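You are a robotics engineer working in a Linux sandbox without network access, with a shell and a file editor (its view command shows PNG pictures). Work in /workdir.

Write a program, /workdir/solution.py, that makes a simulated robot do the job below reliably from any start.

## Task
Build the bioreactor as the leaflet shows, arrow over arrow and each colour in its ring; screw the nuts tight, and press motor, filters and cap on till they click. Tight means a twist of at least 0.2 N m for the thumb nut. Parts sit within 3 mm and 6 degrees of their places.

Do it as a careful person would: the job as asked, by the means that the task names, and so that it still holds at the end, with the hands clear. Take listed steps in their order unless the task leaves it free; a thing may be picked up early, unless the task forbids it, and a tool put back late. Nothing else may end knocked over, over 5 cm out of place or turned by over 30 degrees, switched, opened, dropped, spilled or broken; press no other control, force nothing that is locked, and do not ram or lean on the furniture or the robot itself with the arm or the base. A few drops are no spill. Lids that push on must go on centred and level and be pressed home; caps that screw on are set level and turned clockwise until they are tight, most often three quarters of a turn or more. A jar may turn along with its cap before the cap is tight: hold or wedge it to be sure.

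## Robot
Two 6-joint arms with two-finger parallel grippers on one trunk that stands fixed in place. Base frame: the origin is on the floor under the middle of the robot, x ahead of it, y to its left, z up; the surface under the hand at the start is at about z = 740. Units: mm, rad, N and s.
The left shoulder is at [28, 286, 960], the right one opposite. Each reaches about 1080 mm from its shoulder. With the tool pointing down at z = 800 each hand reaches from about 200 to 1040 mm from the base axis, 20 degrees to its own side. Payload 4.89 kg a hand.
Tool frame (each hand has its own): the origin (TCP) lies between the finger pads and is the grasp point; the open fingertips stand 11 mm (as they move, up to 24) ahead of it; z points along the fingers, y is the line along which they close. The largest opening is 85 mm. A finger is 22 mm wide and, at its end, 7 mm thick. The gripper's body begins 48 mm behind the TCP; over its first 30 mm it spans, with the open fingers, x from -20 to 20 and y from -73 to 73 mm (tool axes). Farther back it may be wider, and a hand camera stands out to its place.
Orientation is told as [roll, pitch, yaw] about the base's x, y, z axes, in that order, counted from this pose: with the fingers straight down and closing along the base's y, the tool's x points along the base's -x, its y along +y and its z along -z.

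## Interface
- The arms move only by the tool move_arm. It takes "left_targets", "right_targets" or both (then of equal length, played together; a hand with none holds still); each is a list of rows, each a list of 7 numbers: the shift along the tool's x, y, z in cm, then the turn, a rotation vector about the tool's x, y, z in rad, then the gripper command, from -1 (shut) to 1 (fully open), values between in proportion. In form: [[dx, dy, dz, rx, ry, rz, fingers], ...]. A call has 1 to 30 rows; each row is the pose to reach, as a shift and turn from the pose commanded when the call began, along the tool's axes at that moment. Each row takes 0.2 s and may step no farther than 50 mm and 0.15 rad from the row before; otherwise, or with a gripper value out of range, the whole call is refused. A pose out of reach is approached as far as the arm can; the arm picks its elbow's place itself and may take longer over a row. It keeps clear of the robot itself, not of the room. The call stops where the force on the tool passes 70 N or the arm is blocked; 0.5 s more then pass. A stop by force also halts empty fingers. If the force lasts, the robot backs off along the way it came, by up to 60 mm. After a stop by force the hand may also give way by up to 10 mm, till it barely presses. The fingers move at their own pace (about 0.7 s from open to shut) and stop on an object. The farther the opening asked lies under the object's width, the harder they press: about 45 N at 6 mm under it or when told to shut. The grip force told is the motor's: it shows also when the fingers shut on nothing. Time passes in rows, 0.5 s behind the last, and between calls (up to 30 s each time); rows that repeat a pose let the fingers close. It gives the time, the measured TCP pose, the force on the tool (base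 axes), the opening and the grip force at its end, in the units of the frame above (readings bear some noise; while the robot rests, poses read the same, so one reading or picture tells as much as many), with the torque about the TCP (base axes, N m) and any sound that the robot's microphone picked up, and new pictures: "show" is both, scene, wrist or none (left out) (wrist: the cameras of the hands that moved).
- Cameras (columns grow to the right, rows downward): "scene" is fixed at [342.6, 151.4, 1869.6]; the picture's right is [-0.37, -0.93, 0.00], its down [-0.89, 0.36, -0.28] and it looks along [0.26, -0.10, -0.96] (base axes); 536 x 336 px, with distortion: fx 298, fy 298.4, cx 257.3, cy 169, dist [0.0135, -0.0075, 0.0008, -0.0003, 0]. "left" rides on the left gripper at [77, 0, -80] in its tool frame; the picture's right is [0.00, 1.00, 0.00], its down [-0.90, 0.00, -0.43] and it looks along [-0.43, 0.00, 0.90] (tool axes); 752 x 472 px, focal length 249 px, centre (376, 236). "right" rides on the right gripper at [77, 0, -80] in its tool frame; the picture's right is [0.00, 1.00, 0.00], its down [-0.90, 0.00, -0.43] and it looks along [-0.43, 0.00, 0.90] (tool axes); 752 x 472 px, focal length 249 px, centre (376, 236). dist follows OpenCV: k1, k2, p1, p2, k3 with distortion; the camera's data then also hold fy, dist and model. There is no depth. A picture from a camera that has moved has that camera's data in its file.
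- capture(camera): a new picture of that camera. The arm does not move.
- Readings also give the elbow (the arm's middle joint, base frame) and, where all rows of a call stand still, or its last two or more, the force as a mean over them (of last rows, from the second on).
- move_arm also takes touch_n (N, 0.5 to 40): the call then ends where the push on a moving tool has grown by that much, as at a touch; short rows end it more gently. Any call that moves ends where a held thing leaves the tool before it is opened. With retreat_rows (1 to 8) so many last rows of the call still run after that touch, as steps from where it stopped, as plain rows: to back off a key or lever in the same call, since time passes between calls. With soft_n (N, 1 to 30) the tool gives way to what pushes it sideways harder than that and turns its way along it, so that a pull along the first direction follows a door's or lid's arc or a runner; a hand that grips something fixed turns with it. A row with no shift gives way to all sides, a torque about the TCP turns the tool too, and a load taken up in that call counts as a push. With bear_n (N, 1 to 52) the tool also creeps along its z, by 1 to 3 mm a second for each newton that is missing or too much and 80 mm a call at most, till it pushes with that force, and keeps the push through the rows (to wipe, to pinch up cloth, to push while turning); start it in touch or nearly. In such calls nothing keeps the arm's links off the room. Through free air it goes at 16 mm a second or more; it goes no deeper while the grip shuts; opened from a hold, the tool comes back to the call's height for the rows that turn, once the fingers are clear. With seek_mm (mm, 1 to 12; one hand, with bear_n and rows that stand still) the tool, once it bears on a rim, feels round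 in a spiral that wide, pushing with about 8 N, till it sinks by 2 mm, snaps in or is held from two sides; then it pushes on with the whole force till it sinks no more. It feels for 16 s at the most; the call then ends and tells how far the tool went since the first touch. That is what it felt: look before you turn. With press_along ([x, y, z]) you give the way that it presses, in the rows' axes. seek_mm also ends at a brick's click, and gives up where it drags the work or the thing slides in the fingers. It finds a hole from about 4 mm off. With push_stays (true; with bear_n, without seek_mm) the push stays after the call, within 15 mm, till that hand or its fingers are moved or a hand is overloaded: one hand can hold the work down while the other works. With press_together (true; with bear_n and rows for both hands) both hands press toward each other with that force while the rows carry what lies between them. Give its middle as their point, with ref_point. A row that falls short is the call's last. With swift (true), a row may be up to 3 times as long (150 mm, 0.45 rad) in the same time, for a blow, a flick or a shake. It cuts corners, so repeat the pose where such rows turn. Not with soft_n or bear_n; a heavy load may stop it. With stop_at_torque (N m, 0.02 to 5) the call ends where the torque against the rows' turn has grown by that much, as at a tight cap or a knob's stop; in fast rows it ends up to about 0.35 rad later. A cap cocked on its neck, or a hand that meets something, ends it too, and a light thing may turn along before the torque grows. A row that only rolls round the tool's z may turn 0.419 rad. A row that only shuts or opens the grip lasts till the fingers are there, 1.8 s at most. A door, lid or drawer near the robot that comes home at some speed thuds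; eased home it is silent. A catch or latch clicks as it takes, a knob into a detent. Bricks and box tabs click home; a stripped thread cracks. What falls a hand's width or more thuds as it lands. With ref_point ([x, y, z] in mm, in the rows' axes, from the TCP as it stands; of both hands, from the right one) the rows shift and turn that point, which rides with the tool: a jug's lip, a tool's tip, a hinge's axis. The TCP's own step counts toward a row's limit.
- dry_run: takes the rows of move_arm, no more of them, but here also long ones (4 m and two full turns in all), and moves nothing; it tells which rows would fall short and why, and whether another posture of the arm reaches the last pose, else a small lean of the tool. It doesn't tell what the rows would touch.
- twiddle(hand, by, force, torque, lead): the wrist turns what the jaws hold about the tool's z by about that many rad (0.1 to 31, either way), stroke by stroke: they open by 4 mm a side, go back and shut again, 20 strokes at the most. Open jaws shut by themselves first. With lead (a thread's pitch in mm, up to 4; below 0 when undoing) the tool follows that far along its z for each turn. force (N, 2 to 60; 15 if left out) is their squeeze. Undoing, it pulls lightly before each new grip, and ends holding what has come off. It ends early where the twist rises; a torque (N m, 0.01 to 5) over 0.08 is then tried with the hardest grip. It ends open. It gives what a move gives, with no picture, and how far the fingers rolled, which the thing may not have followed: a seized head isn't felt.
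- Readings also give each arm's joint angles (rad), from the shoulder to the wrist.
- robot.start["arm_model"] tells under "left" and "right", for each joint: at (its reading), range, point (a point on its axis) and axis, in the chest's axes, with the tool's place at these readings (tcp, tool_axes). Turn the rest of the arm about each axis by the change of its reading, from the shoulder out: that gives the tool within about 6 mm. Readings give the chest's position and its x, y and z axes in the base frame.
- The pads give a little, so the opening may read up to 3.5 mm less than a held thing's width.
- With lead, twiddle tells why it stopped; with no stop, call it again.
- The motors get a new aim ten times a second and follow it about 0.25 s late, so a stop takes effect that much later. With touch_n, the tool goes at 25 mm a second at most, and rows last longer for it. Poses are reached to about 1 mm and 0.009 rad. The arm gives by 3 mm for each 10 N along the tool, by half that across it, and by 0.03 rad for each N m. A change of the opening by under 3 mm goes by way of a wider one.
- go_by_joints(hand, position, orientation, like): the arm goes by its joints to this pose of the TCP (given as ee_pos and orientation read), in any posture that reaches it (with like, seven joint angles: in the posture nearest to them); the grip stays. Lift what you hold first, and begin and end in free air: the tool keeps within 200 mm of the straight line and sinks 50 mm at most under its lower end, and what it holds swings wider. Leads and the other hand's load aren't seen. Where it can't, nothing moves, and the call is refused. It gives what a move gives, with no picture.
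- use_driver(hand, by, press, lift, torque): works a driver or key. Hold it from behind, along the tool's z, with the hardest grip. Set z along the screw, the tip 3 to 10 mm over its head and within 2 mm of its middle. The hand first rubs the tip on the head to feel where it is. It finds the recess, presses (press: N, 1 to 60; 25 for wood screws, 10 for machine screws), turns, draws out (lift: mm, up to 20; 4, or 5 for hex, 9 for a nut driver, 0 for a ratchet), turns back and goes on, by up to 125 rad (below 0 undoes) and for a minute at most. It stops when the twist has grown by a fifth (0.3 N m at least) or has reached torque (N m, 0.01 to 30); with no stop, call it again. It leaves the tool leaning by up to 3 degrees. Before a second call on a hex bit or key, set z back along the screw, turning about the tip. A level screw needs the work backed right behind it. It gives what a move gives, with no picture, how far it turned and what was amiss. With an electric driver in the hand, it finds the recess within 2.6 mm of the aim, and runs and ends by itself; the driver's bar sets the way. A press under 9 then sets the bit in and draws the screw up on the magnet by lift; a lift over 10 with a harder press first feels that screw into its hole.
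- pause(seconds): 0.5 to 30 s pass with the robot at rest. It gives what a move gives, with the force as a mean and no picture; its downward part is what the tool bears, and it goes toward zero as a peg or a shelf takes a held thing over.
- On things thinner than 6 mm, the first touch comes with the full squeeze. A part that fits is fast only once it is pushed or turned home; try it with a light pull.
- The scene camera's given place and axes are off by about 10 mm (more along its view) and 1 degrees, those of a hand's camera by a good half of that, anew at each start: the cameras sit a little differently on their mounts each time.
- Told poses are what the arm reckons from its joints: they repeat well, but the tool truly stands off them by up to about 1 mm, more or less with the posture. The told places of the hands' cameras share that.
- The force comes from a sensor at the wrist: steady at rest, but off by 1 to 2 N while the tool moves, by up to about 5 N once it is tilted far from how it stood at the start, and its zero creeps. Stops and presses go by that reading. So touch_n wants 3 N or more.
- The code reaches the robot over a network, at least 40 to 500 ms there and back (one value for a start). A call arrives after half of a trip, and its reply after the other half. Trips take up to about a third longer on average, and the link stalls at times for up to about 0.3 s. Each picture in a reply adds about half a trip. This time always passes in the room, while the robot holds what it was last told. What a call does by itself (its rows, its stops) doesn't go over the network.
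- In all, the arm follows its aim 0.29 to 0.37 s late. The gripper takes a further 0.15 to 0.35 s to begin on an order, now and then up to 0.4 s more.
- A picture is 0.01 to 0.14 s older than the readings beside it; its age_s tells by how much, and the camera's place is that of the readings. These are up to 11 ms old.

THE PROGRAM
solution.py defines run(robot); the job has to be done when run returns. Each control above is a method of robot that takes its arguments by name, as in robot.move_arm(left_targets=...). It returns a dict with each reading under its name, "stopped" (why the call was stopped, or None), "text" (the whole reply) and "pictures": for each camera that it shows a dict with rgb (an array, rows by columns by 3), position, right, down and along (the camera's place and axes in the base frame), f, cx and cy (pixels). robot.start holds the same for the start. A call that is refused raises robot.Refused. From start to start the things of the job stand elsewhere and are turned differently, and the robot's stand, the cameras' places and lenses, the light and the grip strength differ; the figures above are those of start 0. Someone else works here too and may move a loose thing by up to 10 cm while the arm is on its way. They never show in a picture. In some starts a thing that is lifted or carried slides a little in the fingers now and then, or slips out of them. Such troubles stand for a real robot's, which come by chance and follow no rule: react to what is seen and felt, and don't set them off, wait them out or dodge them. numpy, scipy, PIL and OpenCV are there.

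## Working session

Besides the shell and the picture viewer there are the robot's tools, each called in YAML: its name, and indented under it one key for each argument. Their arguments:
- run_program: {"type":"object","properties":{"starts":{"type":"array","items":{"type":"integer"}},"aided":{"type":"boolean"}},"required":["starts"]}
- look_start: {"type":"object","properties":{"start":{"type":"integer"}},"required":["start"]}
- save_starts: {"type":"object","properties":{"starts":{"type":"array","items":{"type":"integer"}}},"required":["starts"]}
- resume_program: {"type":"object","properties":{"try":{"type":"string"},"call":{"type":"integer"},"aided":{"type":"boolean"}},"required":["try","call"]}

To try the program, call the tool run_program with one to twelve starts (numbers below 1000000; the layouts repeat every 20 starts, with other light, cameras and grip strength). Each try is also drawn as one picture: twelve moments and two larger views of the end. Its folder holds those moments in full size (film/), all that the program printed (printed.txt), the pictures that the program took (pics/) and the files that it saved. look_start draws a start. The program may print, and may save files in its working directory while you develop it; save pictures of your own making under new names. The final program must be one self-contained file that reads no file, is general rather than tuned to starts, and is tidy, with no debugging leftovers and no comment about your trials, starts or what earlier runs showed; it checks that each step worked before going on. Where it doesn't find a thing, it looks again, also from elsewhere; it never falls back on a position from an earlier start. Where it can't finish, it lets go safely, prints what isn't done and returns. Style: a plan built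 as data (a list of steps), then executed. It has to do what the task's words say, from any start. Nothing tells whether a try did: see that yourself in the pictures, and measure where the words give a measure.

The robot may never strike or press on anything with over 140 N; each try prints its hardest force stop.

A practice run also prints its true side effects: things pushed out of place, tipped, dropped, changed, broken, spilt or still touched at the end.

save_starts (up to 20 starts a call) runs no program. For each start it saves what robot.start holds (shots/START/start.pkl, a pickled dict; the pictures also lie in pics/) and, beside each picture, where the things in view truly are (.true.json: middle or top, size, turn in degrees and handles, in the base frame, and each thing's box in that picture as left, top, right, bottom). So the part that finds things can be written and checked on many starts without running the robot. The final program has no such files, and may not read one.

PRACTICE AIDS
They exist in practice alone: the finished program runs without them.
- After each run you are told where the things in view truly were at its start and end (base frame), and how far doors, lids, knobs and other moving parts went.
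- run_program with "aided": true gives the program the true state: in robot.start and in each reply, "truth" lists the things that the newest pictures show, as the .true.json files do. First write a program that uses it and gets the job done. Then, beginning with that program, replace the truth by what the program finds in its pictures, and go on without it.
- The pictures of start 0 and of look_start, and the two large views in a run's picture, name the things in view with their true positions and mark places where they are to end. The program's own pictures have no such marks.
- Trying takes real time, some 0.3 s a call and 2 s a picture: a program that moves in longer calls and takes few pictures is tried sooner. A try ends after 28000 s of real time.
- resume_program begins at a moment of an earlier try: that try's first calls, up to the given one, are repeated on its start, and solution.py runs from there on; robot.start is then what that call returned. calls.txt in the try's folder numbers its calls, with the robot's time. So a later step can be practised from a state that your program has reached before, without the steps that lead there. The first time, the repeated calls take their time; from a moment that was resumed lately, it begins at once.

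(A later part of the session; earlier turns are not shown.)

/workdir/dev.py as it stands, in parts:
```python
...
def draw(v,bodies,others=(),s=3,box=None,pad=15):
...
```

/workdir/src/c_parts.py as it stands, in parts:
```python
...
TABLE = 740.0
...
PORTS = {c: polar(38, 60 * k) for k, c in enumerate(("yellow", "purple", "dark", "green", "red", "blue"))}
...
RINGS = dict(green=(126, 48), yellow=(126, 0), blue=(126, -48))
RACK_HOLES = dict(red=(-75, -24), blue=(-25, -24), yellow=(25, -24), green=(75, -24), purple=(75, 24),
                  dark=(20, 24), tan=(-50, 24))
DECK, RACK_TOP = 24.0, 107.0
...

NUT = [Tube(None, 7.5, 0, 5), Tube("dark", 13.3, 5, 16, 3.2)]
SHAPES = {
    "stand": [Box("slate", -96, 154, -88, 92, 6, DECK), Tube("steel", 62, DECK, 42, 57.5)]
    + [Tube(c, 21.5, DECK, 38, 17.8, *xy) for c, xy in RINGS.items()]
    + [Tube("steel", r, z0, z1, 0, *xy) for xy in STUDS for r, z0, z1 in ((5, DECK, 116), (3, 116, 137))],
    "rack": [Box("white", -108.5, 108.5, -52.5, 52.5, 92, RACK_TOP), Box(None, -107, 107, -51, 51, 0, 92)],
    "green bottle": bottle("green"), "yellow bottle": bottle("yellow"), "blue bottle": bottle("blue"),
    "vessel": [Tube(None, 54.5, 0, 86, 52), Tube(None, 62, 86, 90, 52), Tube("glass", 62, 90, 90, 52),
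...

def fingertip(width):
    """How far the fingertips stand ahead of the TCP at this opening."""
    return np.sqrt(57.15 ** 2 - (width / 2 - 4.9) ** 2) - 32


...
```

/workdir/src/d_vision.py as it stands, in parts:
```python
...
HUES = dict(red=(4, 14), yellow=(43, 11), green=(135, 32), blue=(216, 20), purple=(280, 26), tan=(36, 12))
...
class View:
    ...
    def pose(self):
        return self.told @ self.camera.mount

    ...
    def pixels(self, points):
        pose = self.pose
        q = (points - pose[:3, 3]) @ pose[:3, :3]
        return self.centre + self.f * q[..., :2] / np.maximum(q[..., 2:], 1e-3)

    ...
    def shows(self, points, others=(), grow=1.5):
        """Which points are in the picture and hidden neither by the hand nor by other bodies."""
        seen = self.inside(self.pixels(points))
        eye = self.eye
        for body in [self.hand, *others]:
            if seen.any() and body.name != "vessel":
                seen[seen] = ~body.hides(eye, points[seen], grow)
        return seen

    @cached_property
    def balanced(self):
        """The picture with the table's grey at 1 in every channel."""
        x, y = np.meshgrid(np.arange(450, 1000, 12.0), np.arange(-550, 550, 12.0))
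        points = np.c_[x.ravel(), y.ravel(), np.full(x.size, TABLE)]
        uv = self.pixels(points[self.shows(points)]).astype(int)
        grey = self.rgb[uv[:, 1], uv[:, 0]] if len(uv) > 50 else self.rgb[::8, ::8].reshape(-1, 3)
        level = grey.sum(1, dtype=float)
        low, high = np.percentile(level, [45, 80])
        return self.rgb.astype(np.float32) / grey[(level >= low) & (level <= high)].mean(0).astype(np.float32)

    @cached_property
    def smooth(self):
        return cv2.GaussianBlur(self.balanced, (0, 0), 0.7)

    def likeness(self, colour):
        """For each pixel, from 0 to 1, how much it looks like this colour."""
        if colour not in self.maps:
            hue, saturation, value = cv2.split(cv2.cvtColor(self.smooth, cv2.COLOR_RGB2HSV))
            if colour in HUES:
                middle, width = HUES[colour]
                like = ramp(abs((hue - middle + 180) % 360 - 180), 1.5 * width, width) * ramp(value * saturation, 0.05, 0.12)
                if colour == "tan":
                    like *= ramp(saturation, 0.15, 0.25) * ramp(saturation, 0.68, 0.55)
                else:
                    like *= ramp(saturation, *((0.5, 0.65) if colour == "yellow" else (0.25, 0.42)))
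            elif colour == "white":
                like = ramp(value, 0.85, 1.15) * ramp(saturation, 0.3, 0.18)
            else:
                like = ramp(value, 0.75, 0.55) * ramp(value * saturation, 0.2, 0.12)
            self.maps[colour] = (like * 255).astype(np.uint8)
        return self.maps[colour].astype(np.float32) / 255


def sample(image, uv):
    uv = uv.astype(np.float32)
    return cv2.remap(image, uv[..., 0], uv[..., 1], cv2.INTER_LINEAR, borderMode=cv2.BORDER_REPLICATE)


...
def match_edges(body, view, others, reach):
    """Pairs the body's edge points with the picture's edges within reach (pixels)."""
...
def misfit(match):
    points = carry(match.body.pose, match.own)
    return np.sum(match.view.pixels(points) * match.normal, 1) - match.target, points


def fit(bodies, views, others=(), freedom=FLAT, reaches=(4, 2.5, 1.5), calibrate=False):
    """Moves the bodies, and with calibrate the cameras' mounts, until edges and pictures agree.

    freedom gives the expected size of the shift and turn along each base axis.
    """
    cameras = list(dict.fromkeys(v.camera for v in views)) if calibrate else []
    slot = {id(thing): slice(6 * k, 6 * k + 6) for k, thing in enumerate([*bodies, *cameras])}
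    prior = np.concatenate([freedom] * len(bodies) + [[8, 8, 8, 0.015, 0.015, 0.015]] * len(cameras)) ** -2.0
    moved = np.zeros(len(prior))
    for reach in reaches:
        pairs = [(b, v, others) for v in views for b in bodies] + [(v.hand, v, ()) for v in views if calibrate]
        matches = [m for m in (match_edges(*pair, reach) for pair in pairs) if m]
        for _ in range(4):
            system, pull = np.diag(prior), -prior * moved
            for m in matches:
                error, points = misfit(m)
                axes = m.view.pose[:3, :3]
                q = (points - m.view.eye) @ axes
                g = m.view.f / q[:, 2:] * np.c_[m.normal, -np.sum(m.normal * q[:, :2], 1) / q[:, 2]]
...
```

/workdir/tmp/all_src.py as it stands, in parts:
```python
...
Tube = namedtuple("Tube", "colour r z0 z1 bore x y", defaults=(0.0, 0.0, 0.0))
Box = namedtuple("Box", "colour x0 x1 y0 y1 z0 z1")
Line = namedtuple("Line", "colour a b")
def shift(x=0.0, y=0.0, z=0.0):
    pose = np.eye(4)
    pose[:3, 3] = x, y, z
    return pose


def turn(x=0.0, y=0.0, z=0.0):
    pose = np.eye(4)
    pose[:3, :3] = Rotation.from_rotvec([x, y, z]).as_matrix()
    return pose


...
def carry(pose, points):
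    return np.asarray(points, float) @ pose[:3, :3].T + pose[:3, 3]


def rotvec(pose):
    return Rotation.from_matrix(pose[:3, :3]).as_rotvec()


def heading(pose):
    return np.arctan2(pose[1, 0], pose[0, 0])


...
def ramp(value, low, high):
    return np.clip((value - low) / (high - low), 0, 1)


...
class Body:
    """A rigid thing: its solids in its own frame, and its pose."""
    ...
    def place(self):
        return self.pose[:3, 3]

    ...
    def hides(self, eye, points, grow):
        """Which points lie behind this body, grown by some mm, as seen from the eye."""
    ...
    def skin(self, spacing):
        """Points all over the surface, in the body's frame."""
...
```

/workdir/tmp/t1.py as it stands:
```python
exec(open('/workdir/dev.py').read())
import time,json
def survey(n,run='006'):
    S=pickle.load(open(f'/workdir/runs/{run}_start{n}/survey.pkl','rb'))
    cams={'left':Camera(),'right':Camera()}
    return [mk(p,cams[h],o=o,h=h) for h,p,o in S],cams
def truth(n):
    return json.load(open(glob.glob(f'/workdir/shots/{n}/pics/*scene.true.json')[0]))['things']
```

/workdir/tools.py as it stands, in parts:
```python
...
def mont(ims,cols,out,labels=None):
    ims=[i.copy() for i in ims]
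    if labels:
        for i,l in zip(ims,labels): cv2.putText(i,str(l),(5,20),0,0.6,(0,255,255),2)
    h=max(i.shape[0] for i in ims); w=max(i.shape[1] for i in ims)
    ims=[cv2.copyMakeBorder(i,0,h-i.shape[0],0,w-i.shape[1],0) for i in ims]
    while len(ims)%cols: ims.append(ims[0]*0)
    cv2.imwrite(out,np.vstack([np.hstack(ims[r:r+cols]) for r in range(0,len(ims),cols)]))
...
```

View /workdir/tmp/m.png

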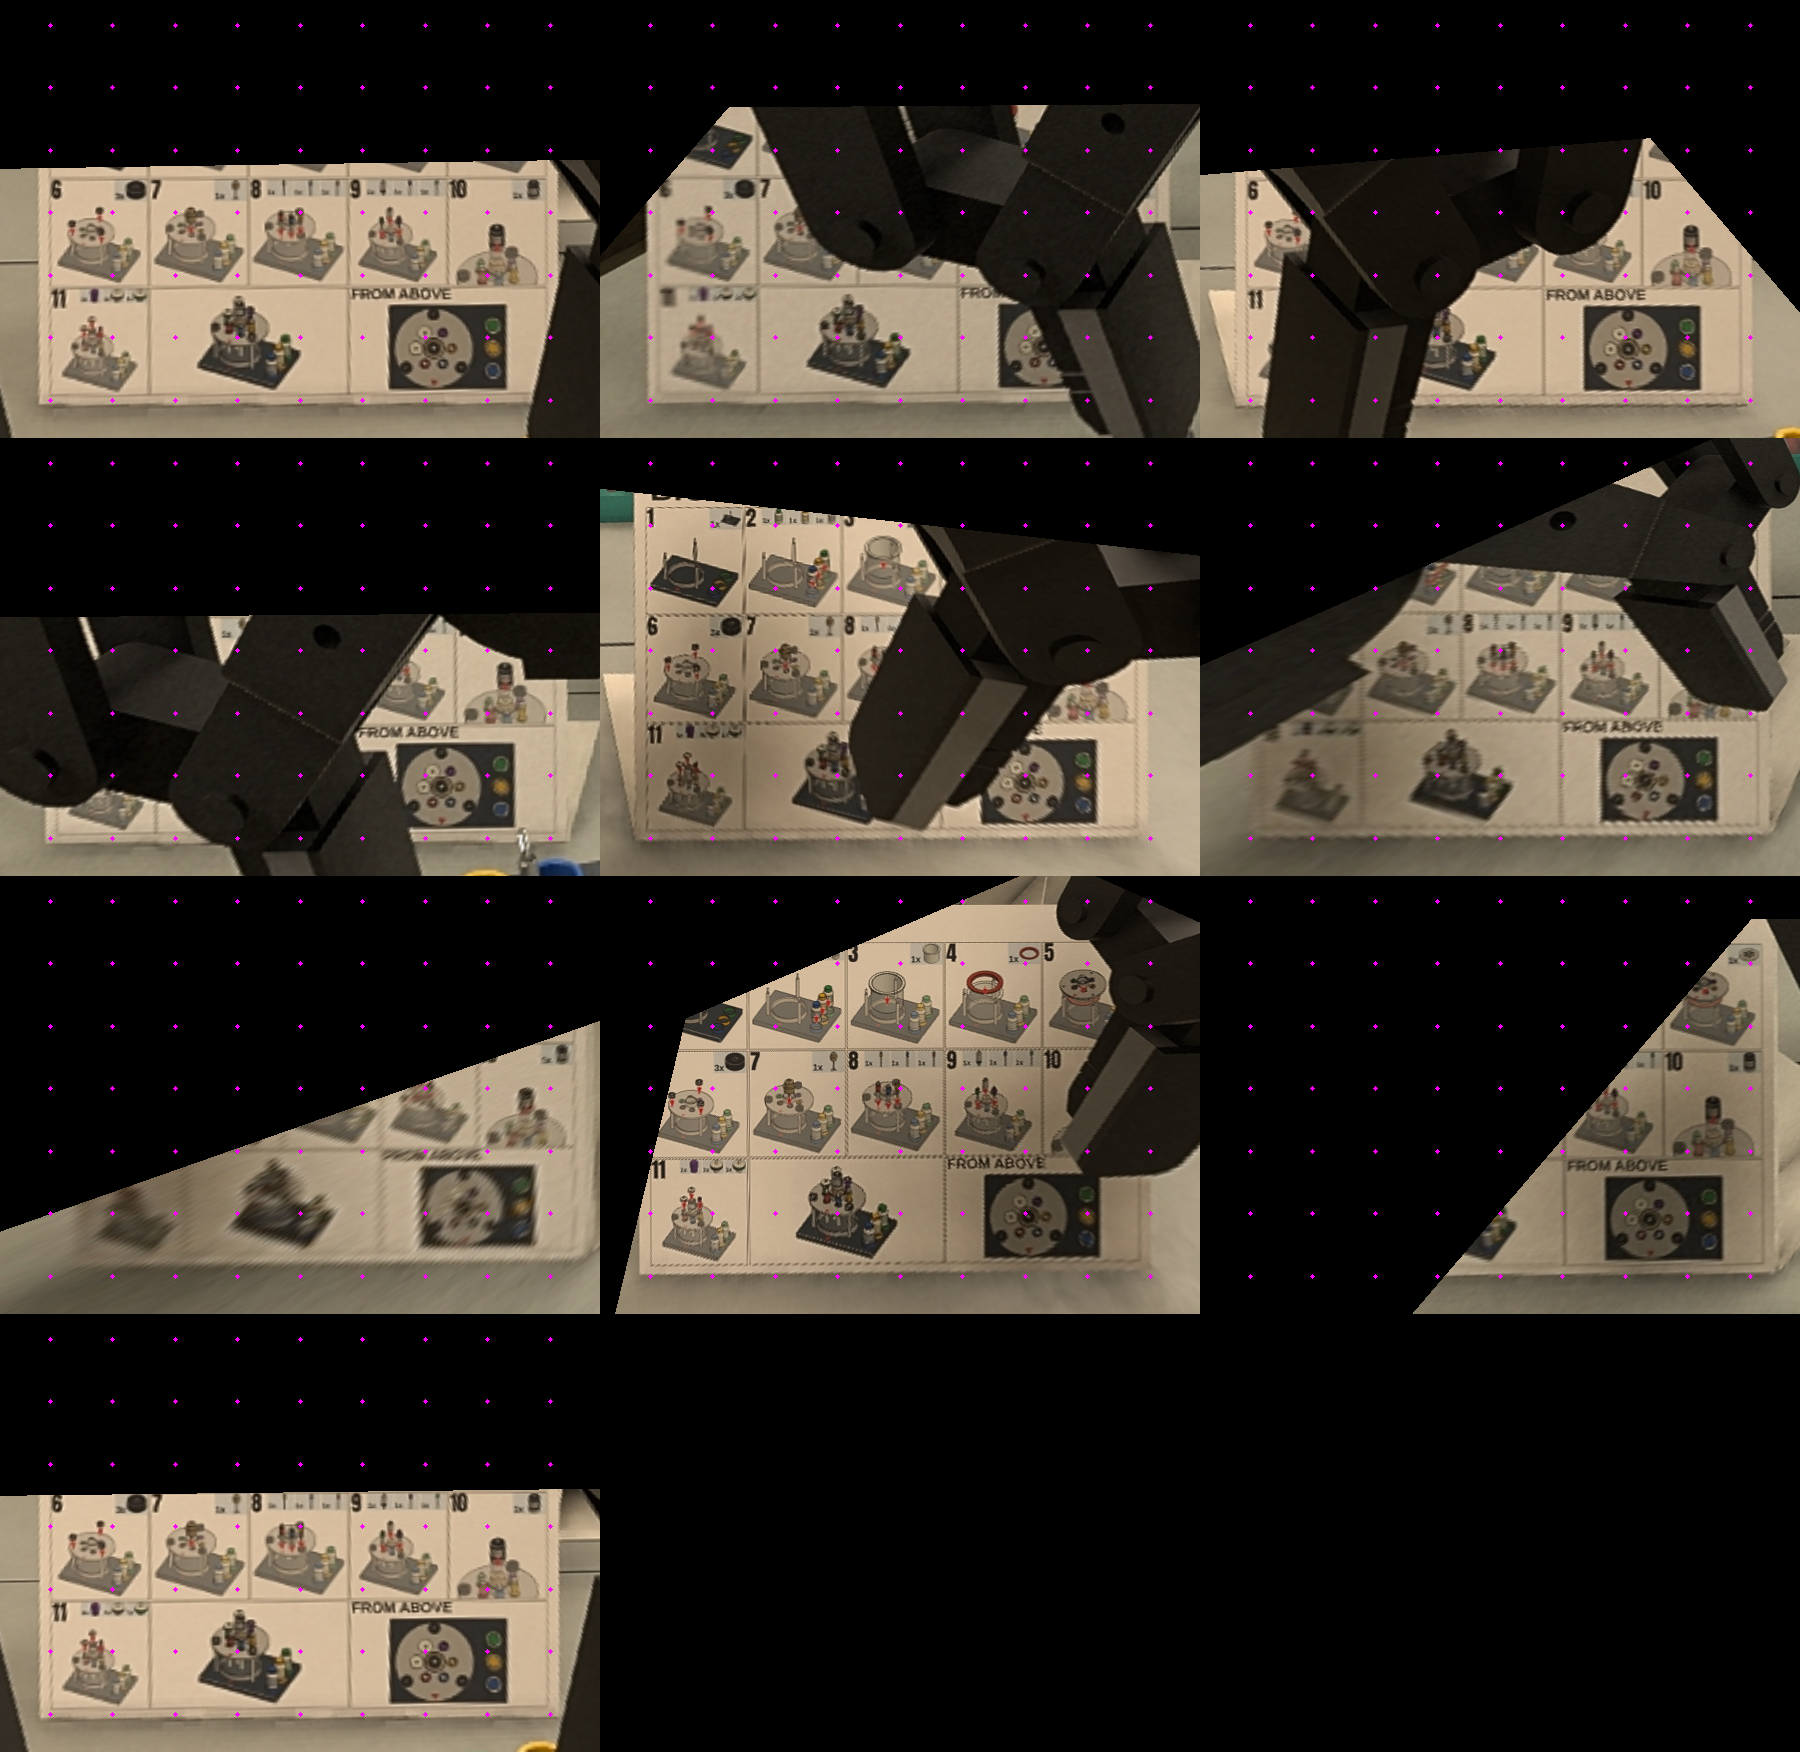

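```bash
cd /workdir; python3 - <<'EOF'
import re
p='src/c_parts.py'; s=open(p).read()
s=s.replace('''NUT = [Tube(None''','''def on_leaflet(y, up):
    return up / 2, y, 12 + up * np.sqrt(0.75)


def frame_lines(y0, y1, up0, up1):
    corners = [on_leaflet(*c) for c in ((y0, up0), (y1, up0), (y1, up1), (y0, up1))]
    return [Line("print", corners[k - 1], corners[k]) for k in range(4)]


NUT = [Tube(None''')
s=s.replace('''    "green bottle": bottle''','''    "leaflet": [Box(None, 3 + 0.577 * z, 175, -209, 209, z - 10, z + 12) for z in range(0, 260, 12)]
    + frame_lines(-166, -71, 9, 77) + frame_lines(-202, 202, 5, 267) + frame_lines(-202, 202, 92, 179),
    "green bottle": bottle''')
s=s.replace('''def fingertip(''','''def spot(colour, inner, outer, z, x=0.0, y=0.0):
    """A ring of colour, and its surround that is of another."""
    return [Mark(colour, inner, outer, x, y, z, 1), Mark(colour, outer + 3, outer + 9, x, y, z, -1)]


def seat_depth(name):
    """How far a probe or pipe hangs below its collar."""
    return SHAPES[name][0].z1


Mark = namedtuple("Mark", "colour inner outer x y z weight")
RACKED = {"temperature probe": "yellow", "oxygen probe": "blue", "acidity probe": "red",
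          "condenser": "dark", "sampling pipe": "purple", "sparger": "green"}
MARKS = {
    "stand": [m for c, xy in RINGS.items() for m in spot(c, 15, 22, 36, *xy)],
    "rack": [m for n, c in RACKED.items() if c != "dark" for m in spot(c, 0, 8, RACK_TOP + 15, *RACK_HOLES[c])],
    "leaflet": [Mark("dark", inner, outer, *on_leaflet(y, up), weight) for inner, outer, y, up, weight in (
        (0, 16, 30, 33, 1), (0, 9, -155, 25, 0.5), (0, 9, -155, 62, 0.5), (0, 6, -78, 16, 0.5), (0, 6, -78, 70, 0.5),
        (0, 14, -42, 45, -1), (0, 14, 98, 45, -1), (0, 10, -186, 45, -1))],
    "head plate": [m for c, xy in PORTS.items() for m in spot(c, 4, 10, 12, *xy)],
    "gasket": spot("red", 48, 61, 11),
    "vessel": [Mark("glass", 56, 63, 0, 0, 90, 1), Mark("glass", 66, 72, 0, 0, 90, -0.5), Mark("glass", 42, 49, 0, 0, 90, -0.5)],
    "stirrer": spot("tan", 0, 17, 102),
    **{f"{c} bottle": spot(c, 0, 12, 69) for c in RINGS},
    "motor": spot("dark", 5, 15, 40),
    **{f"nut {k}": spot("dark", 0, 13, 12) for k in (1, 2, 3)},
    "cap": spot("purple", 0, 6, 12),
    "air filter": spot("white", 0, 13, 20), "exhaust filter": spot("white", 0, 13, 20),
}


def fingertip(''')
open(p,'w').write(s)
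p='src/d_vision.py'; s=open(p).read()
s=s.replace('''            else:
                like = ramp(value, 0.75, 0.55)''','''            elif colour == "glass":
                like = ramp(np.hypot(*np.gradient(value)), 0.008, 0.03)
            else:
                like = ramp(value, 0.75, 0.55)''')
s=s.replace('''    def likeness(self''','''    @cached_property
    def free(self):
        """For each pixel: 1 where it shows the room, 0 where it shows the hand."""
        height, width = self.rgb.shape[:2]
        uv = np.stack(np.meshgrid(np.arange(4, width, 8), np.arange(4, height, 8)), -1)
        rays = np.dstack([(uv - self.centre) / self.f, np.ones(uv.shape[:2])])
        hidden = self.hand.hides(self.eye, carry(self.pose, 400 * rays.reshape(-1, 3)), 3.0)
        return cv2.resize(~hidden.reshape(uv.shape[:2]) * np.uint8(1), (width, height), interpolation=cv2.INTER_NEAREST)

    def likeness(self''')
s=s.replace('''            self.maps[colour] = (like * 255).astype(np.uint8)
        return self.maps[colour].astype(np.float32) / 255''','''            self.maps[colour] = (like * 255).astype(np.uint8) * self.free
        return self.maps[colour]''')
s=s.replace("from 0 to 1, how much","from 0 to 255, how much")
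open(p,'w').write(s)
EOF
cat > src/e_find.py <<'EOF'
# ----------------------------------------------------------------------------- finding things

WORKSPACE = np.array([[340.0, -660.0], [1140.0, 700.0]])


class Mosaic:
    """Several views laid over each other on level slices, where a thing is sharp at its own height only."""

    def __init__(self, views, area=WORKSPACE, cell=2.5):
        self.views, self.cell, self.corner = views, cell, area[0]
        self.x, self.y = np.meshgrid(*[np.arange(*area[:, k], cell, dtype=np.float32) for k in (0, 1)])
        self.slices = {}

    def slice(self, colour, z):
        if (colour, z) not in self.slices:
            total, weights = np.zeros_like(self.x), np.full_like(self.x, 0.05)
            for view in self.views:
                eye, axes = view.eye.astype(np.float32), view.pose[:3, :3]
                lens = np.array([[view.f, 0, view.centre[0]], [0, view.f, view.centre[1]], [0, 0, 1]])
                warp = lens @ axes.T @ np.c_[self.cell * np.eye(3, 2), np.r_[self.corner, TABLE + z] - eye]
                both = cv2.warpPerspective(cv2.merge([view.likeness(colour), 255 * view.free]), warp, self.x.shape[::-1],
                                           flags=cv2.INTER_LINEAR | cv2.WARP_INVERSE_MAP)
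                offset = self.x - eye[0], self.y - eye[1], np.float32(TABLE + z) - eye[2]
                ahead = sum(o * float(a) for o, a in zip(offset, axes[:, 2])) > 20
                weight = ahead * (160000 / (sum(o * o for o in offset) + 40000)) ** 2 / 255
                total += weight * both[..., 0]
                weights += weight * both[..., 1]
            self.slices[colour, z] = total / weights
        return self.slices[colour, z]

    def response(self, mark):
        n = int(mark.outer / self.cell) + 1
        r = self.cell * np.hypot(*np.mgrid[-n:n + 1, -n:n + 1])
        kernel = ramp(r, mark.inner - 1.5, mark.inner + 1) * ramp(r, mark.outer + 1.5, mark.outer - 1)
        return cv2.filter2D(self.slice(mark.colour, round(mark.z)), -1, mark.weight * kernel / kernel.sum())

    def candidates(self, marks, yaws=(0.0,), count=6):
        """The level poses at which the marks show best, with their scores."""
        spots = {}
        for mark in marks:
            spots[mark.x, mark.y] = spots.get((mark.x, mark.y), 0) + self.response(mark)
        best, best_yaw = np.full_like(self.x, -9), np.zeros_like(self.x)
        for yaw in yaws:
            score = sum(cv2.warpAffine(image, np.c_[np.eye(2), -carry(turn(z=yaw), [*xy, 0])[:2] / self.cell], image.shape[::-1])
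                        for xy, image in spots.items())
            best_yaw[score > best] = yaw
            best = np.maximum(best, score)
        best /= sum(max(m.weight, 0) for m in marks)
        found = []
        for _ in range(count):
            at = np.unravel_index(best.argmax(), best.shape)
            found.append((best[at], shift(self.x[at], self.y[at], TABLE) @ turn(z=best_yaw[at])))
            best[np.hypot(self.x - self.x[at], self.y - self.y[at]) < 18] = -9
        return found


@lru_cache(maxsize=None)
def solid_skin(solid):
    return Body("solid", [solid]).skin(4)


def colour_support(body, views, others, colours=(*HUES, "dark", "white")):
    """How much of the body's coloured surface shows its colour in the views."""
    total = count = 0.0
    for solid in body.solids:
        if isinstance(solid, Tube) and solid.colour in colours:
            points = carry(body.pose, solid_skin(solid))
            for view in views:
                seen = points[view.shows(points, [b for b in others if b.name != body.name])]
                seen = seen[~body.hides(view.eye, seen, -0.3)] if len(seen) else seen
                if len(seen):
                    weight = (300 / np.linalg.norm(body.middle - view.eye)) ** 2
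                    total += weight * sample(view.likeness(solid.colour), view.pixels(seen)[None]).sum(dtype=float) / 255
                    count += weight * len(seen)
    return total / (count + 2)


def edge_support(body, views, others):
    """How much of the body's outline lies on edges of the views, and how many points tell."""
    matches = [m for m in (match_edges(body, view, others, 2) for view in views) if m]
    count = sum(len(m.weight) for m in matches)
    return sum(m.weight @ ramp(abs(misfit(m)[0]), 1.4, 0.7) for m in matches) / (count + 5), count


EOF
cat > tmp/t3.py <<'EOF'
exec(open('/workdir/tmp/t1.py').read())
NM={'bioreactor stand':'stand','base bottle':'blue bottle','antifoam bottle':'yellow bottle','glucose bottle':'green bottle','culture vessel':'vessel','vessel gasket':'gasket','head plate':'head plate','stirrer shaft':'stirrer','thumb nut':'nut 1'}
for n in map(int,sys.argv[1:]):
    V,cams=survey(n); t=time.time()
    fit([],V,reaches=(8,4,2),calibrate=True); print('cal',time.time()-t,[(c.mount[:3,3],rotvec(c.mount)*1000) for c in cams.values()])
    M=Mosaic(V); tr={}
    for q in truth(n): tr.setdefault(NM.get(q['name']),[]).append(q['centre'][:2]+[q['yaw']])
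    for name,marks in MARKS.items():
        if name in('nut 2','nut 3','exhaust filter'): continue
        t=time.time()
        yaws=np.radians(np.arange(0,360,6)) if name in('stand','head plate') else np.radians(np.arange(0,360,4)) if name=='rack' else np.radians(np.arange(-40,41,2)) if name=='leaflet' else (0,)
        C=M.candidates(marks,yaws,6 if name in('nut 1','air filter','motor') else 3)
        print(f'{name:14s}{time.time()-t:.1f}s',' '.join(f"{s:.2f}({p[0,3]:.0f},{p[1,3]:.0f},{np.degrees(heading(p)):.0f})" for s,p in C),tr.get(name,''))
EOF
python3 tmp/t3.py 0 3 5
```

```text
cal 0.21750497817993164 [(array([1.72, 0.49, 1.97]), array([ 7.04, -8.74, -7.84])), (array([-1.51,  1.32, -2.73]), array([4.2 , 4.39, 2.81]))]
stand         0.5s 0.49(675,-52,12) 0.34(680,-70,18) 0.28(670,-35,6) [[707.0, -42.0, 12.0]]
rack          0.6s 0.58(785,-315,-88) 0.15(808,428,-144) 0.14(712,328,92) 
leaflet       0.4s 0.72(895,138,-2) 0.54(910,148,-6) 0.53(878,132,6) 
head plate    0.3s 0.36(755,348,-84) 0.11(515,222,54) 0.11(728,358,-132) [[759.0, 352.0, -86.0]]
gasket        0.0s 0.70(580,160,0) 0.06(508,92,0) 0.06(522,80,0) [[582.0, 165.0, -102.0]]
vessel        0.1s 0.41(558,375,0) 0.18(1138,105,0) 0.18(1092,135,0) [[558.0, 380.0, 147.0]]
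stirrer       0.1s 0.50(500,-300,0) 0.41(955,508,0) 0.40(1125,-548,0) [[498.0, -301.0, 167.0]]
green bottle  0.0s 0.81(695,-542,0) 0.18(770,38,0) 0.18(742,395,0) [[696.0, -542.0, 49.0]]
yellow bottle 0.0s 0.64(660,-438,0) 0.19(810,-52,0) 0.13(792,-2,0) [[661.0, -438.0, 104.0]]
blue bottle   0.0s 0.84(532,-232,0) 0.23(788,-98,0) 0.18(820,-95,0) [[532.0, -232.0, 20.0]]
motor         0.0s 0.56(755,350,0) 0.41(788,18,0) 0.37(738,108,0) 0.36(470,225,0) 0.33(912,205,0) 0.33(498,20,0) 
nut 1         0.0s 0.66(470,232,0) 0.61(505,8,0) 0.59(488,-88,0) 0.37(1115,290,0) 0.35(732,105,0) 0.35(650,-408,0) [[473.0, 236.0, 176.0], [488.0, -86.0, -98.0]]
cap           0.0s 0.80(972,-275,0) 0.43(790,332,0) 0.17(850,-372,0) 
air filter    0.1s 0.78(640,-195,0) 0.66(572,-345,0) 0.39(635,-382,0) 0.33(635,-250,0) 0.33(725,385,0) 0.32(1010,-568,0) 
cal 0.1996619701385498 [(array([-3.18,  0.44, -0.19]), array([  0.39,  17.01, -22.45])), (array([2.27, 1.43, 1.  ]), array([-8.03, -1.12, 31.16]))]
stand         0.4s 0.40(832,8,-84) 0.28(852,8,-90) 0.25(805,12,-72) [[834.0, -17.0, -84.0]]
rack          0.4s 0.41(845,-350,-88) 0.13(882,325,-148) 0.11(862,-355,-100) 
leaflet       0.3s 0.43(985,142,6) 0.42(752,72,8) 0.41(765,55,20) 
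head plate    0.3s 0.39(825,290,-84) 0.14(798,298,-132) 0.12(828,258,-36) [[833.0, 288.0, -87.0]]
gasket        0.0s 0.65(642,118,0) 0.13(658,128,0) 0.07(625,112,0) [[643.0, 119.0, 3.0]]
vessel        0.1s 0.28(658,298,0) 0.17(1138,42,0) 0.17(1082,-118,0) [[661.0, 302.0, 1.0]]
stirrer       0.1s 0.61(1030,-385,0) 0.37(340,-158,0) 0.35(1138,-570,0) [[1038.0, -376.0, 111.0]]
green bottle  0.0s 0.63(795,-508,0) 0.25(892,-128,0) 0.18(808,312,0) [[798.0, -507.0, 144.0]]
yellow bottle 0.0s 0.53(722,-455,0) 0.22(848,-130,0) 0.22(818,-138,0) [[728.0, -459.0, -177.0]]
blue bottle   0.0s 0.66(622,-385,0) 0.26(800,-125,0) 0.22(772,-138,0) [[626.0, -390.0, -178.0]]
motor         0.0s 0.70(822,288,0) 0.46(592,-272,0) 0.45(1012,212,0) 0.33(798,-122,0) 0.32(820,-150,0) 0.32(1052,192,0) 
nut 1         0.0s 0.50(685,-45,0) 0.48(645,-115,0) 0.45(835,288,0) 0.40(815,-195,0) 0.39(860,310,0) 0.31(1010,62,0) [[640.0, -117.0, 176.0], [683.0, -45.0, -168.0]]
cap           0.0s 0.52(600,-215,0) 0.49(860,272,0) 0.21(862,-425,0) 
air filter    0.1s 0.46(690,-515,0) 0.46(588,-112,0) 0.41(1008,345,0) 0.32(1030,350,0) 0.31(1005,325,0) 0.31(735,-248,0) 
cal 0.13306307792663574 [(array([ 0.72, -0.9 ,  0.74]), array([ -2.95, -10.05,   7.7 ])), (array([-5.49,  4.54, -2.33]), array([63.92, 45.31, -3.4 ]))]
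stand         0.4s 0.23(688,-18,-90) 0.19(720,-10,-90) 0.14(705,-22,-96) [[715.0, -60.0, -91.0]]
rack          0.5s 0.18(745,-330,-88) 0.16(768,-348,-88) 0.11(702,208,-16) 
leaflet       0.3s 0.51(925,238,-2) 0.44(392,238,-24) 0.42(905,238,6) 
head plate    0.3s 0.12(730,198,-90) 0.12(738,215,-90) 0.09(758,212,-90) [[743.0, 204.0, -90.0]]
gasket        0.0s 0.43(555,242,0) 0.22(550,225,0) 0.11(575,240,0) [[562.0, 229.0, -77.0]]
vessel        0.1s 0.32(550,442,0) 0.25(1138,415,0) 0.20(1128,150,0) [[558.0, 432.0, -90.0]]
stirrer       0.1s 0.39(1138,-528,0) 0.38(960,505,0) 0.30(985,528,0) [[860.0, -143.0, 69.0]]
green bottle  0.0s 0.51(510,-372,0) 0.14(540,-365,0) 0.13(730,-402,0) [[525.0, -385.0, -65.0]]
yellow bottle 0.0s 0.17(630,-422,0) 0.11(710,-368,0) 0.11(762,-372,0) [[647.0, -429.0, -85.0]]
blue bottle   0.0s 0.38(520,-150,0) 0.19(640,-148,0) 0.15(538,-145,0) [[533.0, -161.0, -117.0]]
motor         0.0s 0.57(1015,580,0) 0.33(1050,602,0) 0.32(515,120,0) 0.28(558,0,0) 0.28(1138,650,0) 0.28(925,395,0) 
nut 1         0.0s 0.50(518,120,0) 0.37(1045,598,0) 0.35(748,212,0) 0.34(548,-260,0) 0.32(615,-390,0) 0.31(1138,652,0) [[526.0, 108.0, 112.0], [568.0, -273.0, 101.0]]
cap           0.0s 0.39(908,-478,0) 0.21(875,-450,0) 0.20(788,195,0) 
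air filter    0.1s 0.38(1072,-565,0) 0.34(472,-312,0) 0.30(1032,358,0) 0.30(958,438,0) 0.30(920,418,0) 0.27(962,-602,0) 
```

```bash
cd /workdir; python3 - <<'EOF'
p='src/d_vision.py'; s=open(p).read()
s=s.replace("[(v.hand, v, ()) for v in views if calibrate]","[(v.hand, v, ()) for v in views if calibrate and reach < 3]")
open(p,'w').write(s)
EOF
cat > tmp/t3.py <<'EOF'
exec(open('/workdir/tmp/t1.py').read())
NM={'bioreactor stand':'stand','base bottle':'blue bottle','antifoam bottle':'yellow bottle','glucose bottle':'green bottle','culture vessel':'vessel','vessel gasket':'gasket','head plate':'head plate','stirrer shaft':'stirrer','thumb nut':'nut 1'}
def YA(name): return np.radians(np.arange(0,360,6)) if name in('stand','head plate') else np.radians(np.arange(0,360,4)) if name=='rack' else np.radians(np.arange(-40,41,2)) if name=='leaflet' else (0,)
for n in map(int,sys.argv[1:]):
    V,cams=survey(n); t=time.time()
    M=Mosaic(V); tr={}
    for q in truth(n): tr.setdefault(NM.get(q['name']),[]).append(q['centre'][:2]+[q['yaw']])
    B=[]
    for name in ('stand','gasket','rack','green bottle','yellow bottle','blue bottle'):
        C=M.candidates(MARKS[name],YA(name),2); B.append(Body(name,SHAPES[name],C[0][1]))
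        print(name,' '.join(f"{s:.2f}({p[0,3]:.0f},{p[1,3]:.0f},{np.degrees(heading(p)):.0f})" for s,p in C),end='; ')
    print()
    t=time.time()
    for r in ((8,6,4,3),(2.5,2,1.5)):
        fit(B,V,B,reaches=r,calibrate=True); print('cal',round(time.time()-t,1),[np.r_[c.mount[:3,3],rotvec(c.mount)*1000] for c in cams.values()])
    print([ (b.name,b.place[:2],round(edge_support(b,V,B)[0],2),round(colour_support(b,V,B),2),tr.get(b.name,[[0,0]])[0][:2]) for b in B])
    print('fingers',[round(edge_support(v.hand,[v],())[0],2) for v in V])
EOF
python3 tmp/t3.py 0 1 2 3 4 5 6 7 8 9 | sed 's/array//g; s/np.float64//g'
```

```text
stand 0.51(675,-52,12) 0.35(680,-70,18); gasket 0.75(582,160,0) 0.07(572,175,0); rack 0.56(785,-315,-88) 0.15(812,425,-148); green bottle 0.79(698,-540,0) 0.18(745,395,0); yellow bottle 0.59(660,-438,0) 0.15(812,-52,0); blue bottle 0.82(532,-235,0) 0.20(788,-100,0); 
cal 0.6 [([ 2.34, -3.24,  6.79, -8.95,  2.23, -6.03]), ([-2.46, -0.39, -2.95,  1.42,  5.67,  6.49])]
cal 1.1 [([ 2.41, -2.71,  6.86, -7.77,  2.25, -6.51]), ([-2.13, -0.1 , -2.79,  1.88,  5.35,  6.69])]
[('stand', ([678.64, -50.38]), (0.77), (0.59), [707.0, -42.0]), ('gasket', ([582.74, 164.76]), (0.91), (0.9), [582.0, 165.0]), ('rack', ([ 785.64, -315.76]), (0.63), 0.0, [0, 0]), ('green bottle', ([ 694.53, -542.23]), (0.74), (0.44), [696.0, -542.0]), ('yellow bottle', ([ 660.78, -438.99]), (0.78), (0.36), [661.0, -438.0]), ('blue bottle', ([ 531.63, -232.96]), (0.79), (0.58), [532.0, -232.0])]
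fingers [(0.39), (0.56), (0.35), (0.46), (0.23), (0.41), (0.07), (0.08), (0.43), (0.38), (0.52), (0.97), (0.38)]
stand 0.39(780,48,-90) 0.23(798,52,-96); gasket 0.56(652,228,0) 0.17(670,232,0); rack 0.49(885,-245,-76) 0.16(718,388,56); green bottle 0.61(612,-232,0) 0.18(820,-82,0); yellow bottle 0.59(715,-465,0) 0.23(768,440,0); blue bottle 0.55(622,-75,0) 0.22(725,-85,0); 
cal 0.6 [([ 7.83,  0.21, -3.74, -8.16,  3.81, -3.13]), ([ -3.66,   0.23,   3.87,   0.27,   0.84, -19.91])]
cal 1.1 [([ 7.27,  0.46, -4.08, -7.77,  4.82, -2.7 ]), ([ -3.19,   0.28,   3.89,   0.61,  -0.29, -20.63])]
[('stand', ([775.91,  47.91]), (0.78), (0.68), [780.0, 17.0]), ('gasket', ([657.35, 231.57]), (0.9), (0.87), [659.0, 232.0]), ('rack', ([ 886.65, -242.9 ]), (0.71), 0.0, [0, 0]), ('green bottle', ([ 613.23, -236.01]), (0.75), (0.43), [613.0, -237.0]), ('yellow bottle', ([ 717.47, -466.71]), (0.74), (0.4), [717.0, -468.0]), ('blue bottle', ([621.79, -77.71]), (0.73), (0.29), [622.0, -78.0])]
fingers [(0.27), (0.08), (0.05), (0.11), (0.23), (0.49), (0.85), (0.41), (0.08), (0.14), (0.04), (0.34), (0.4)]
stand 0.24(740,-18,-84) 0.20(725,-28,-84); gasket 0.65(555,222,0) 0.08(560,205,0); rack 0.24(772,-330,-88) 0.11(472,30,-172); green bottle 0.34(510,-202,0) 0.22(788,-150,0); yellow bottle 0.50(640,-460,0) 0.16(750,-158,0); blue bottle 0.68(500,48,0) 0.20(708,-160,0); 
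cal 0.6 [([ 1.44, -7.1 ,  6.33, -3.6 ,  1.9 ,  0.1 ]), ([ -2.27,  -1.74, -11.78,  10.98,   0.59,  -4.57])]
cal 1.1 [([ 1.08, -7.17,  6.53, -3.28,  3.18,  0.22]), ([ -2.36,  -1.61, -12.36,  14.13,   0.17,  -4.53])]
[('stand', ([730.15, -10.17]), (0.69), (0.66), [733.0, -39.0]), ('gasket', ([552.86, 221.75]), (0.87), (0.86), [553.0, 221.0]), ('rack', ([ 769.61, -330.09]), (0.51), 0.0, [0, 0]), ('green bottle', ([ 502.73, -194.95]), (0.41), (0.37), [502.0, -192.0]), ('yellow bottle', ([ 630.85, -463.  ]), (0.65), (0.34), [627.0, -462.0]), ('blue bottle', ([495.02,  50.96]), (0.59), (0.31), [496.0, 50.0])]
fingers [(0.44), (0.1), (0.39), (0.1), (0.41), (0.29), (0.43), (0.12), (0.13), (0.43), (0.18), (0.01), (0.13)]
stand 0.29(838,10,-90) 0.25(812,5,-78); gasket 0.73(638,115,0) 0.06(712,50,0); rack 0.24(840,-350,-92) 0.13(885,322,-148); green bottle 0.41(802,-508,0) 0.23(782,-508,0); yellow bottle 0.39(720,-460,0) 0.16(812,-130,0); blue bottle 0.72(618,-390,0) 0.17(792,-122,0); 
cal 0.6 [([ 3.39, -2.21, -0.34, -9.02,  7.82, -5.29]), ([ 2.34,  5.63,  2.14, -1.9 ,  1.02, -8.06])]
cal 1.1 [([ 3.23, -0.81, -0.66, -6.31,  8.86, -5.75]), ([ 1.92,  4.9 ,  2.49, -4.53,  2.44, -7.59])]
[('stand', ([827.53,  13.04]), (0.78), (0.66), [834.0, -17.0]), ('gasket', ([641.41, 119.04]), (0.86), (0.87), [643.0, 119.0]), ('rack', ([ 846.48, -346.54]), (0.77), 0.0, [0, 0]), ('green bottle', ([ 798.37, -505.99]), (0.69), (0.4), [798.0, -507.0]), ('yellow bottle', ([ 727.28, -458.17]), (0.78), (0.38), [728.0, -459.0]), ('blue bottle', ([ 625.28, -388.52]), (0.74), (0.5), [626.0, -390.0])]
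fingers [(0.24), (0.52), (0.16), (0.41), (0.16), (0.34), (0.3), (0.79), (0.42), (0.25), (0.38), (0.4), (0.12)]
stand 0.34(748,2,-6) 0.27(752,20,-12); gasket 0.64(595,300,0) 0.07(612,305,0); rack 0.26(812,-232,-88) 0.16(708,498,-56); green bottle 0.54(948,-350,0) 0.18(882,-10,0); yellow bottle 0.38(630,-235,0) 0.21(875,-50,0); blue bottle 0.60(615,-98,0) 0.20(610,-115,0); 
cal 0.7 [([ 1.7 ,  2.59,  0.87, -3.03, 13.62,  4.52]), ([ -3.51,  -3.26, -13.43,  -0.39,  -5.23,   4.09])]
cal 1.1 [([ 1.29,  2.5 ,  1.05, -2.95, 14.28,  4.35]), ([ -3.69,  -3.07, -13.32,   0.32,  -4.98,   4.26])]
[('stand', ([757.58,   5.27]), (0.74), (0.56), [787.0, 3.0]), ('gasket', ([598.24, 306.89]), (0.93), (0.88), [598.0, 307.0]), ('rack', ([ 815.43, -228.97]), (0.76), 0.0, [0, 0]), ('green bottle', ([ 956.96, -349.84]), (0.71), (0.46), [957.0, -350.0]), ('yellow bottle', ([ 628.98, -238.73]), (0.75), (0.36), [629.0, -239.0]), ('blue bottle', ([ 612.22, -100.06]), (0.74), (0.29), [612.0, -100.0])]
fingers [(0.87), (0.46), (0.94), (0.45), (0.92), (0.5), (0.93), (0.16), (0.43), (0.63), (0.48), (0.5), (0.45)]
stand 0.47(712,-32,-90) 0.24(738,-40,-102); gasket 0.45(555,245,0) 0.20(550,222,0); rack 0.49(760,-338,-88) 0.12(742,-332,-76); green bottle 0.77(528,-385,0) 0.15(765,-178,0); yellow bottle 0.28(648,-428,0) 0.14(722,-175,0); blue bottle 0.67(535,-162,0) 0.17(665,-170,0); 
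cal 0.6 [([-3.59,  5.79,  4.24, 13.25,  1.12, -3.91]), ([-0.04, -3.78, -0.53, -3.2 ,  5.59, -0.4 ])]
cal 1.0 [([-3.6 ,  5.95,  4.48, 14.58,  1.06, -4.42]), ([ 0.01, -3.95, -0.58, -3.69,  5.4 , -0.5 ])]
[('stand', ([714.24, -30.03]), (0.6), (0.55), [715.0, -60.0]), ('gasket', ([555.2 , 240.15]), (0.52), (0.69), [562.0, 229.0]), ('rack', ([ 758.94, -336.34]), (0.72), 0.0, [0, 0]), ('green bottle', ([ 525.28, -384.51]), (0.73), (0.43), [525.0, -385.0]), ('yellow bottle', ([ 647.57, -428.68]), (0.76), (0.24), [647.0, -429.0]), ('blue bottle', ([ 533.68, -161.33]), (0.66), (0.45), [533.0, -161.0])]
fingers [(0.05), (0.96), (0.07), (0.89), (0.06), (0.34), (0.16), (0.15), (0.96), (0.06), (0.95), (0.03), (0.04)]
stand 0.31(642,12,-96) 0.24(660,8,-102); gasket 0.79(442,230,0) 0.11(340,230,0); rack 0.30(668,-280,-92) 0.11(582,-260,-156); green bottle 0.59(472,-288,0) 0.10(672,255,0); yellow bottle 0.50(420,-290,0) 0.14(618,-100,0); blue bottle 0.66(480,-115,0) 0.22(575,-98,0); 
cal 0.6 [([ 4.58, -2.48, -3.41, -1.14, -3.8 , -6.26]), ([ -2.92,   6.45,  -9.06,   2.33,   8.39, -12.03])]
cal 1.0 [([ 3.59, -2.28, -4.26, -1.53, -1.67, -5.65]), ([ -3.53,   7.1 ,  -9.55,   3.05,  10.87, -10.98])]
[('stand', ([645.31,  14.77]), (0.73), (0.68), [643.0, -16.0]), ('gasket', ([438.61, 232.  ]), (0.87), (0.9), [439.0, 231.0]), ('rack', ([ 665.95, -279.14]), (0.7), 0.0, [0, 0]), ('green bottle', ([ 472.11, -291.41]), (0.67), (0.4), [471.0, -292.0]), ('yellow bottle', ([ 418.55, -296.75]), (0.63), (0.33), [417.0, -297.0]), ('blue bottle', ([ 478.02, -115.61]), (0.73), (0.42), [478.0, -116.0])]
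fingers [(0.63), (0.43), (0.53), (0.31), (0.52), (0.14), (0.6), (0.5), (0.37), (0.61), (0.36), (0.4), (0.03)]
stand 0.36(725,42,-90) 0.27(698,45,-78); gasket 0.79(540,275,0) 0.06(495,185,0); rack 0.37(875,-290,-76) 0.14(645,328,8); green bottle 0.61(515,-302,0) 0.17(752,-105,0); yellow bottle 0.58(590,-482,0) 0.14(850,-295,0); blue bottle 0.65(575,-345,0) 0.17(668,-108,0); 
cal 0.6 [([2.39, 1.64, 2.52, 4.38, 3.71, 1.45]), ([ 7.27,  2.61, -4.34,  4.19, -3.12,  2.19])]
cal 1.0 [([2.5 , 0.91, 2.45, 2.67, 3.7 , 0.75]), ([ 7.13,  3.53, -4.11,  6.3 , -2.92,  2.42])]
[('stand', ([720.01,  47.76]), (0.78), (0.71), [723.0, 19.0]), ('gasket', ([540.67, 277.27]), (0.9), (0.88), [540.0, 278.0]), ('rack', ([ 874.63, -287.64]), (0.61), 0.0, [0, 0]), ('green bottle', ([ 515.6 , -297.98]), (0.66), (0.45), [517.0, -297.0]), ('yellow bottle', ([ 594.25, -482.37]), (0.71), (0.32), [596.0, -481.0]), ('blue bottle', ([ 577.73, -341.97]), (0.69), (0.37), [579.0, -341.0])]
fingers [(0.92), (0.37), (0.29), (0.44), (0.95), (0.19), (0.47), (0.11), (0.44), (0.89), (0.4), (0.25), (0.06)]
stand 0.48(758,42,-90) 0.30(740,38,-84); gasket 0.62(585,230,0) 0.08(595,215,0); rack 0.37(812,-278,-88) 0.15(700,482,-60); green bottle 0.60(602,-362,0) 0.21(782,-102,0); yellow bottle 0.63(555,-130,0) 0.19(740,-102,0); blue bottle 0.71(628,-265,0) 0.21(698,-105,0); 
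cal 0.6 [([ 2.41,  6.81,  1.14, -0.95, -3.62, -9.28]), ([ 0.88,  4.43, -2.93,  3.52, -4.81,  0.62])]
cal 1.0 [([ 2.91,  7.42,  1.38,  0.67, -4.76, -9.64]), ([ 0.69,  4.11, -3.07,  2.82, -4.61,  0.84])]
[('stand', ([759.52,  44.85]), (0.78), (0.71), [762.0, 15.0]), ('gasket', ([590.68, 229.55]), (0.9), (0.9), [591.0, 230.0]), ('rack', ([ 815.19, -278.95]), (0.73), 0.0, [0, 0]), ('green bottle', ([ 604.25, -364.82]), (0.72), (0.41), [605.0, -365.0]), ('yellow bottle', ([ 556.75, -128.77]), (0.68), (0.31), [557.0, -129.0]), ('blue bottle', ([ 629.28, -265.22]), (0.7), (0.4), [630.0, -266.0])]
fingers [(0.53), (0.49), (0.51), (0.48), (0.18), (0.94), (0.76), (0.92), (0.41), (0.48), (0.37), (0.07), (0.12)]
stand 0.34(635,62,24) 0.24(625,78,18); gasket 0.70(522,290,0) 0.07(512,275,0); rack 0.21(700,-245,-92) 0.11(645,410,12); green bottle 0.49(590,-358,0) 0.16(735,172,0); yellow bottle 0.49(500,-218,0) 0.18(750,132,0); blue bottle 0.72(615,-435,0) 0.21(768,95,0); 
cal 0.6 [([  1.51,   1.26, -13.13,  -0.49,  -0.91,   8.5 ]), ([  0.68,   3.87,   5.53, -10.09,  10.76,  -5.88])]
cal 1.0 [([  1.1 ,   1.19, -13.39,  -0.72,   0.18,   8.44]), ([ 0.9 ,  4.23,  5.44, -9.4 , 10.44, -5.67])]
[('stand', ([633.66,  60.19]), (0.75), (0.68), [660.0, 73.0]), ('gasket', ([518.56, 291.74]), (0.89), (0.89), [517.0, 292.0]), ('rack', ([ 703.65, -239.23]), (0.63), 0.0, [0, 0]), ('green bottle', ([ 597.72, -356.61]), (0.71), (0.38), [598.0, -356.0]), ('yellow bottle', ([ 508.57, -215.29]), (0.77), (0.44), [508.0, -215.0]), ('blue bottle', ([ 624.96, -432.81]), (0.71), (0.41), [625.0, -432.0])]
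fingers [(0.48), (0.17), (0.48), (0.11), (0.44), (0.47), (0.44), (0.03), (0.08), (0.43), (0.12), (0.47), (0.53)]
```

```bash
cd /workdir; cat > tmp/t4.py <<'EOF'
exec(open('/workdir/tmp/t1.py').read())
def YA(name): return np.radians(np.arange(0,360,6)) if name in('stand','head plate') else np.radians(np.arange(0,360,4)) if name=='rack' else np.radians(np.arange(-40,41,2)) if name=='leaflet' else (0,)
ims=[]
for n in (5,2):
    V,cams=survey(n); M=Mosaic(V); B=[]
    for name in ('stand','gasket','rack','green bottle','yellow bottle','blue bottle'):
        C=M.candidates(MARKS[name],YA(name),2); B.append(Body(name,SHAPES[name],C[0][1]))
    fit(B,V,B,reaches=(8,6,4,3,2.5,2,1.5),calibrate=True)
    for k in ((0,2,4,7,9,11) if n==5 else (1,3,8)): ims.append(draw(V[k],B+[V[k].hand],B,s=1,box=(50,0,700,420)))
TL.mont(ims,3,'tmp/m.png')
EOF
python3 tmp/t4.py
```

```text
(no output)
```

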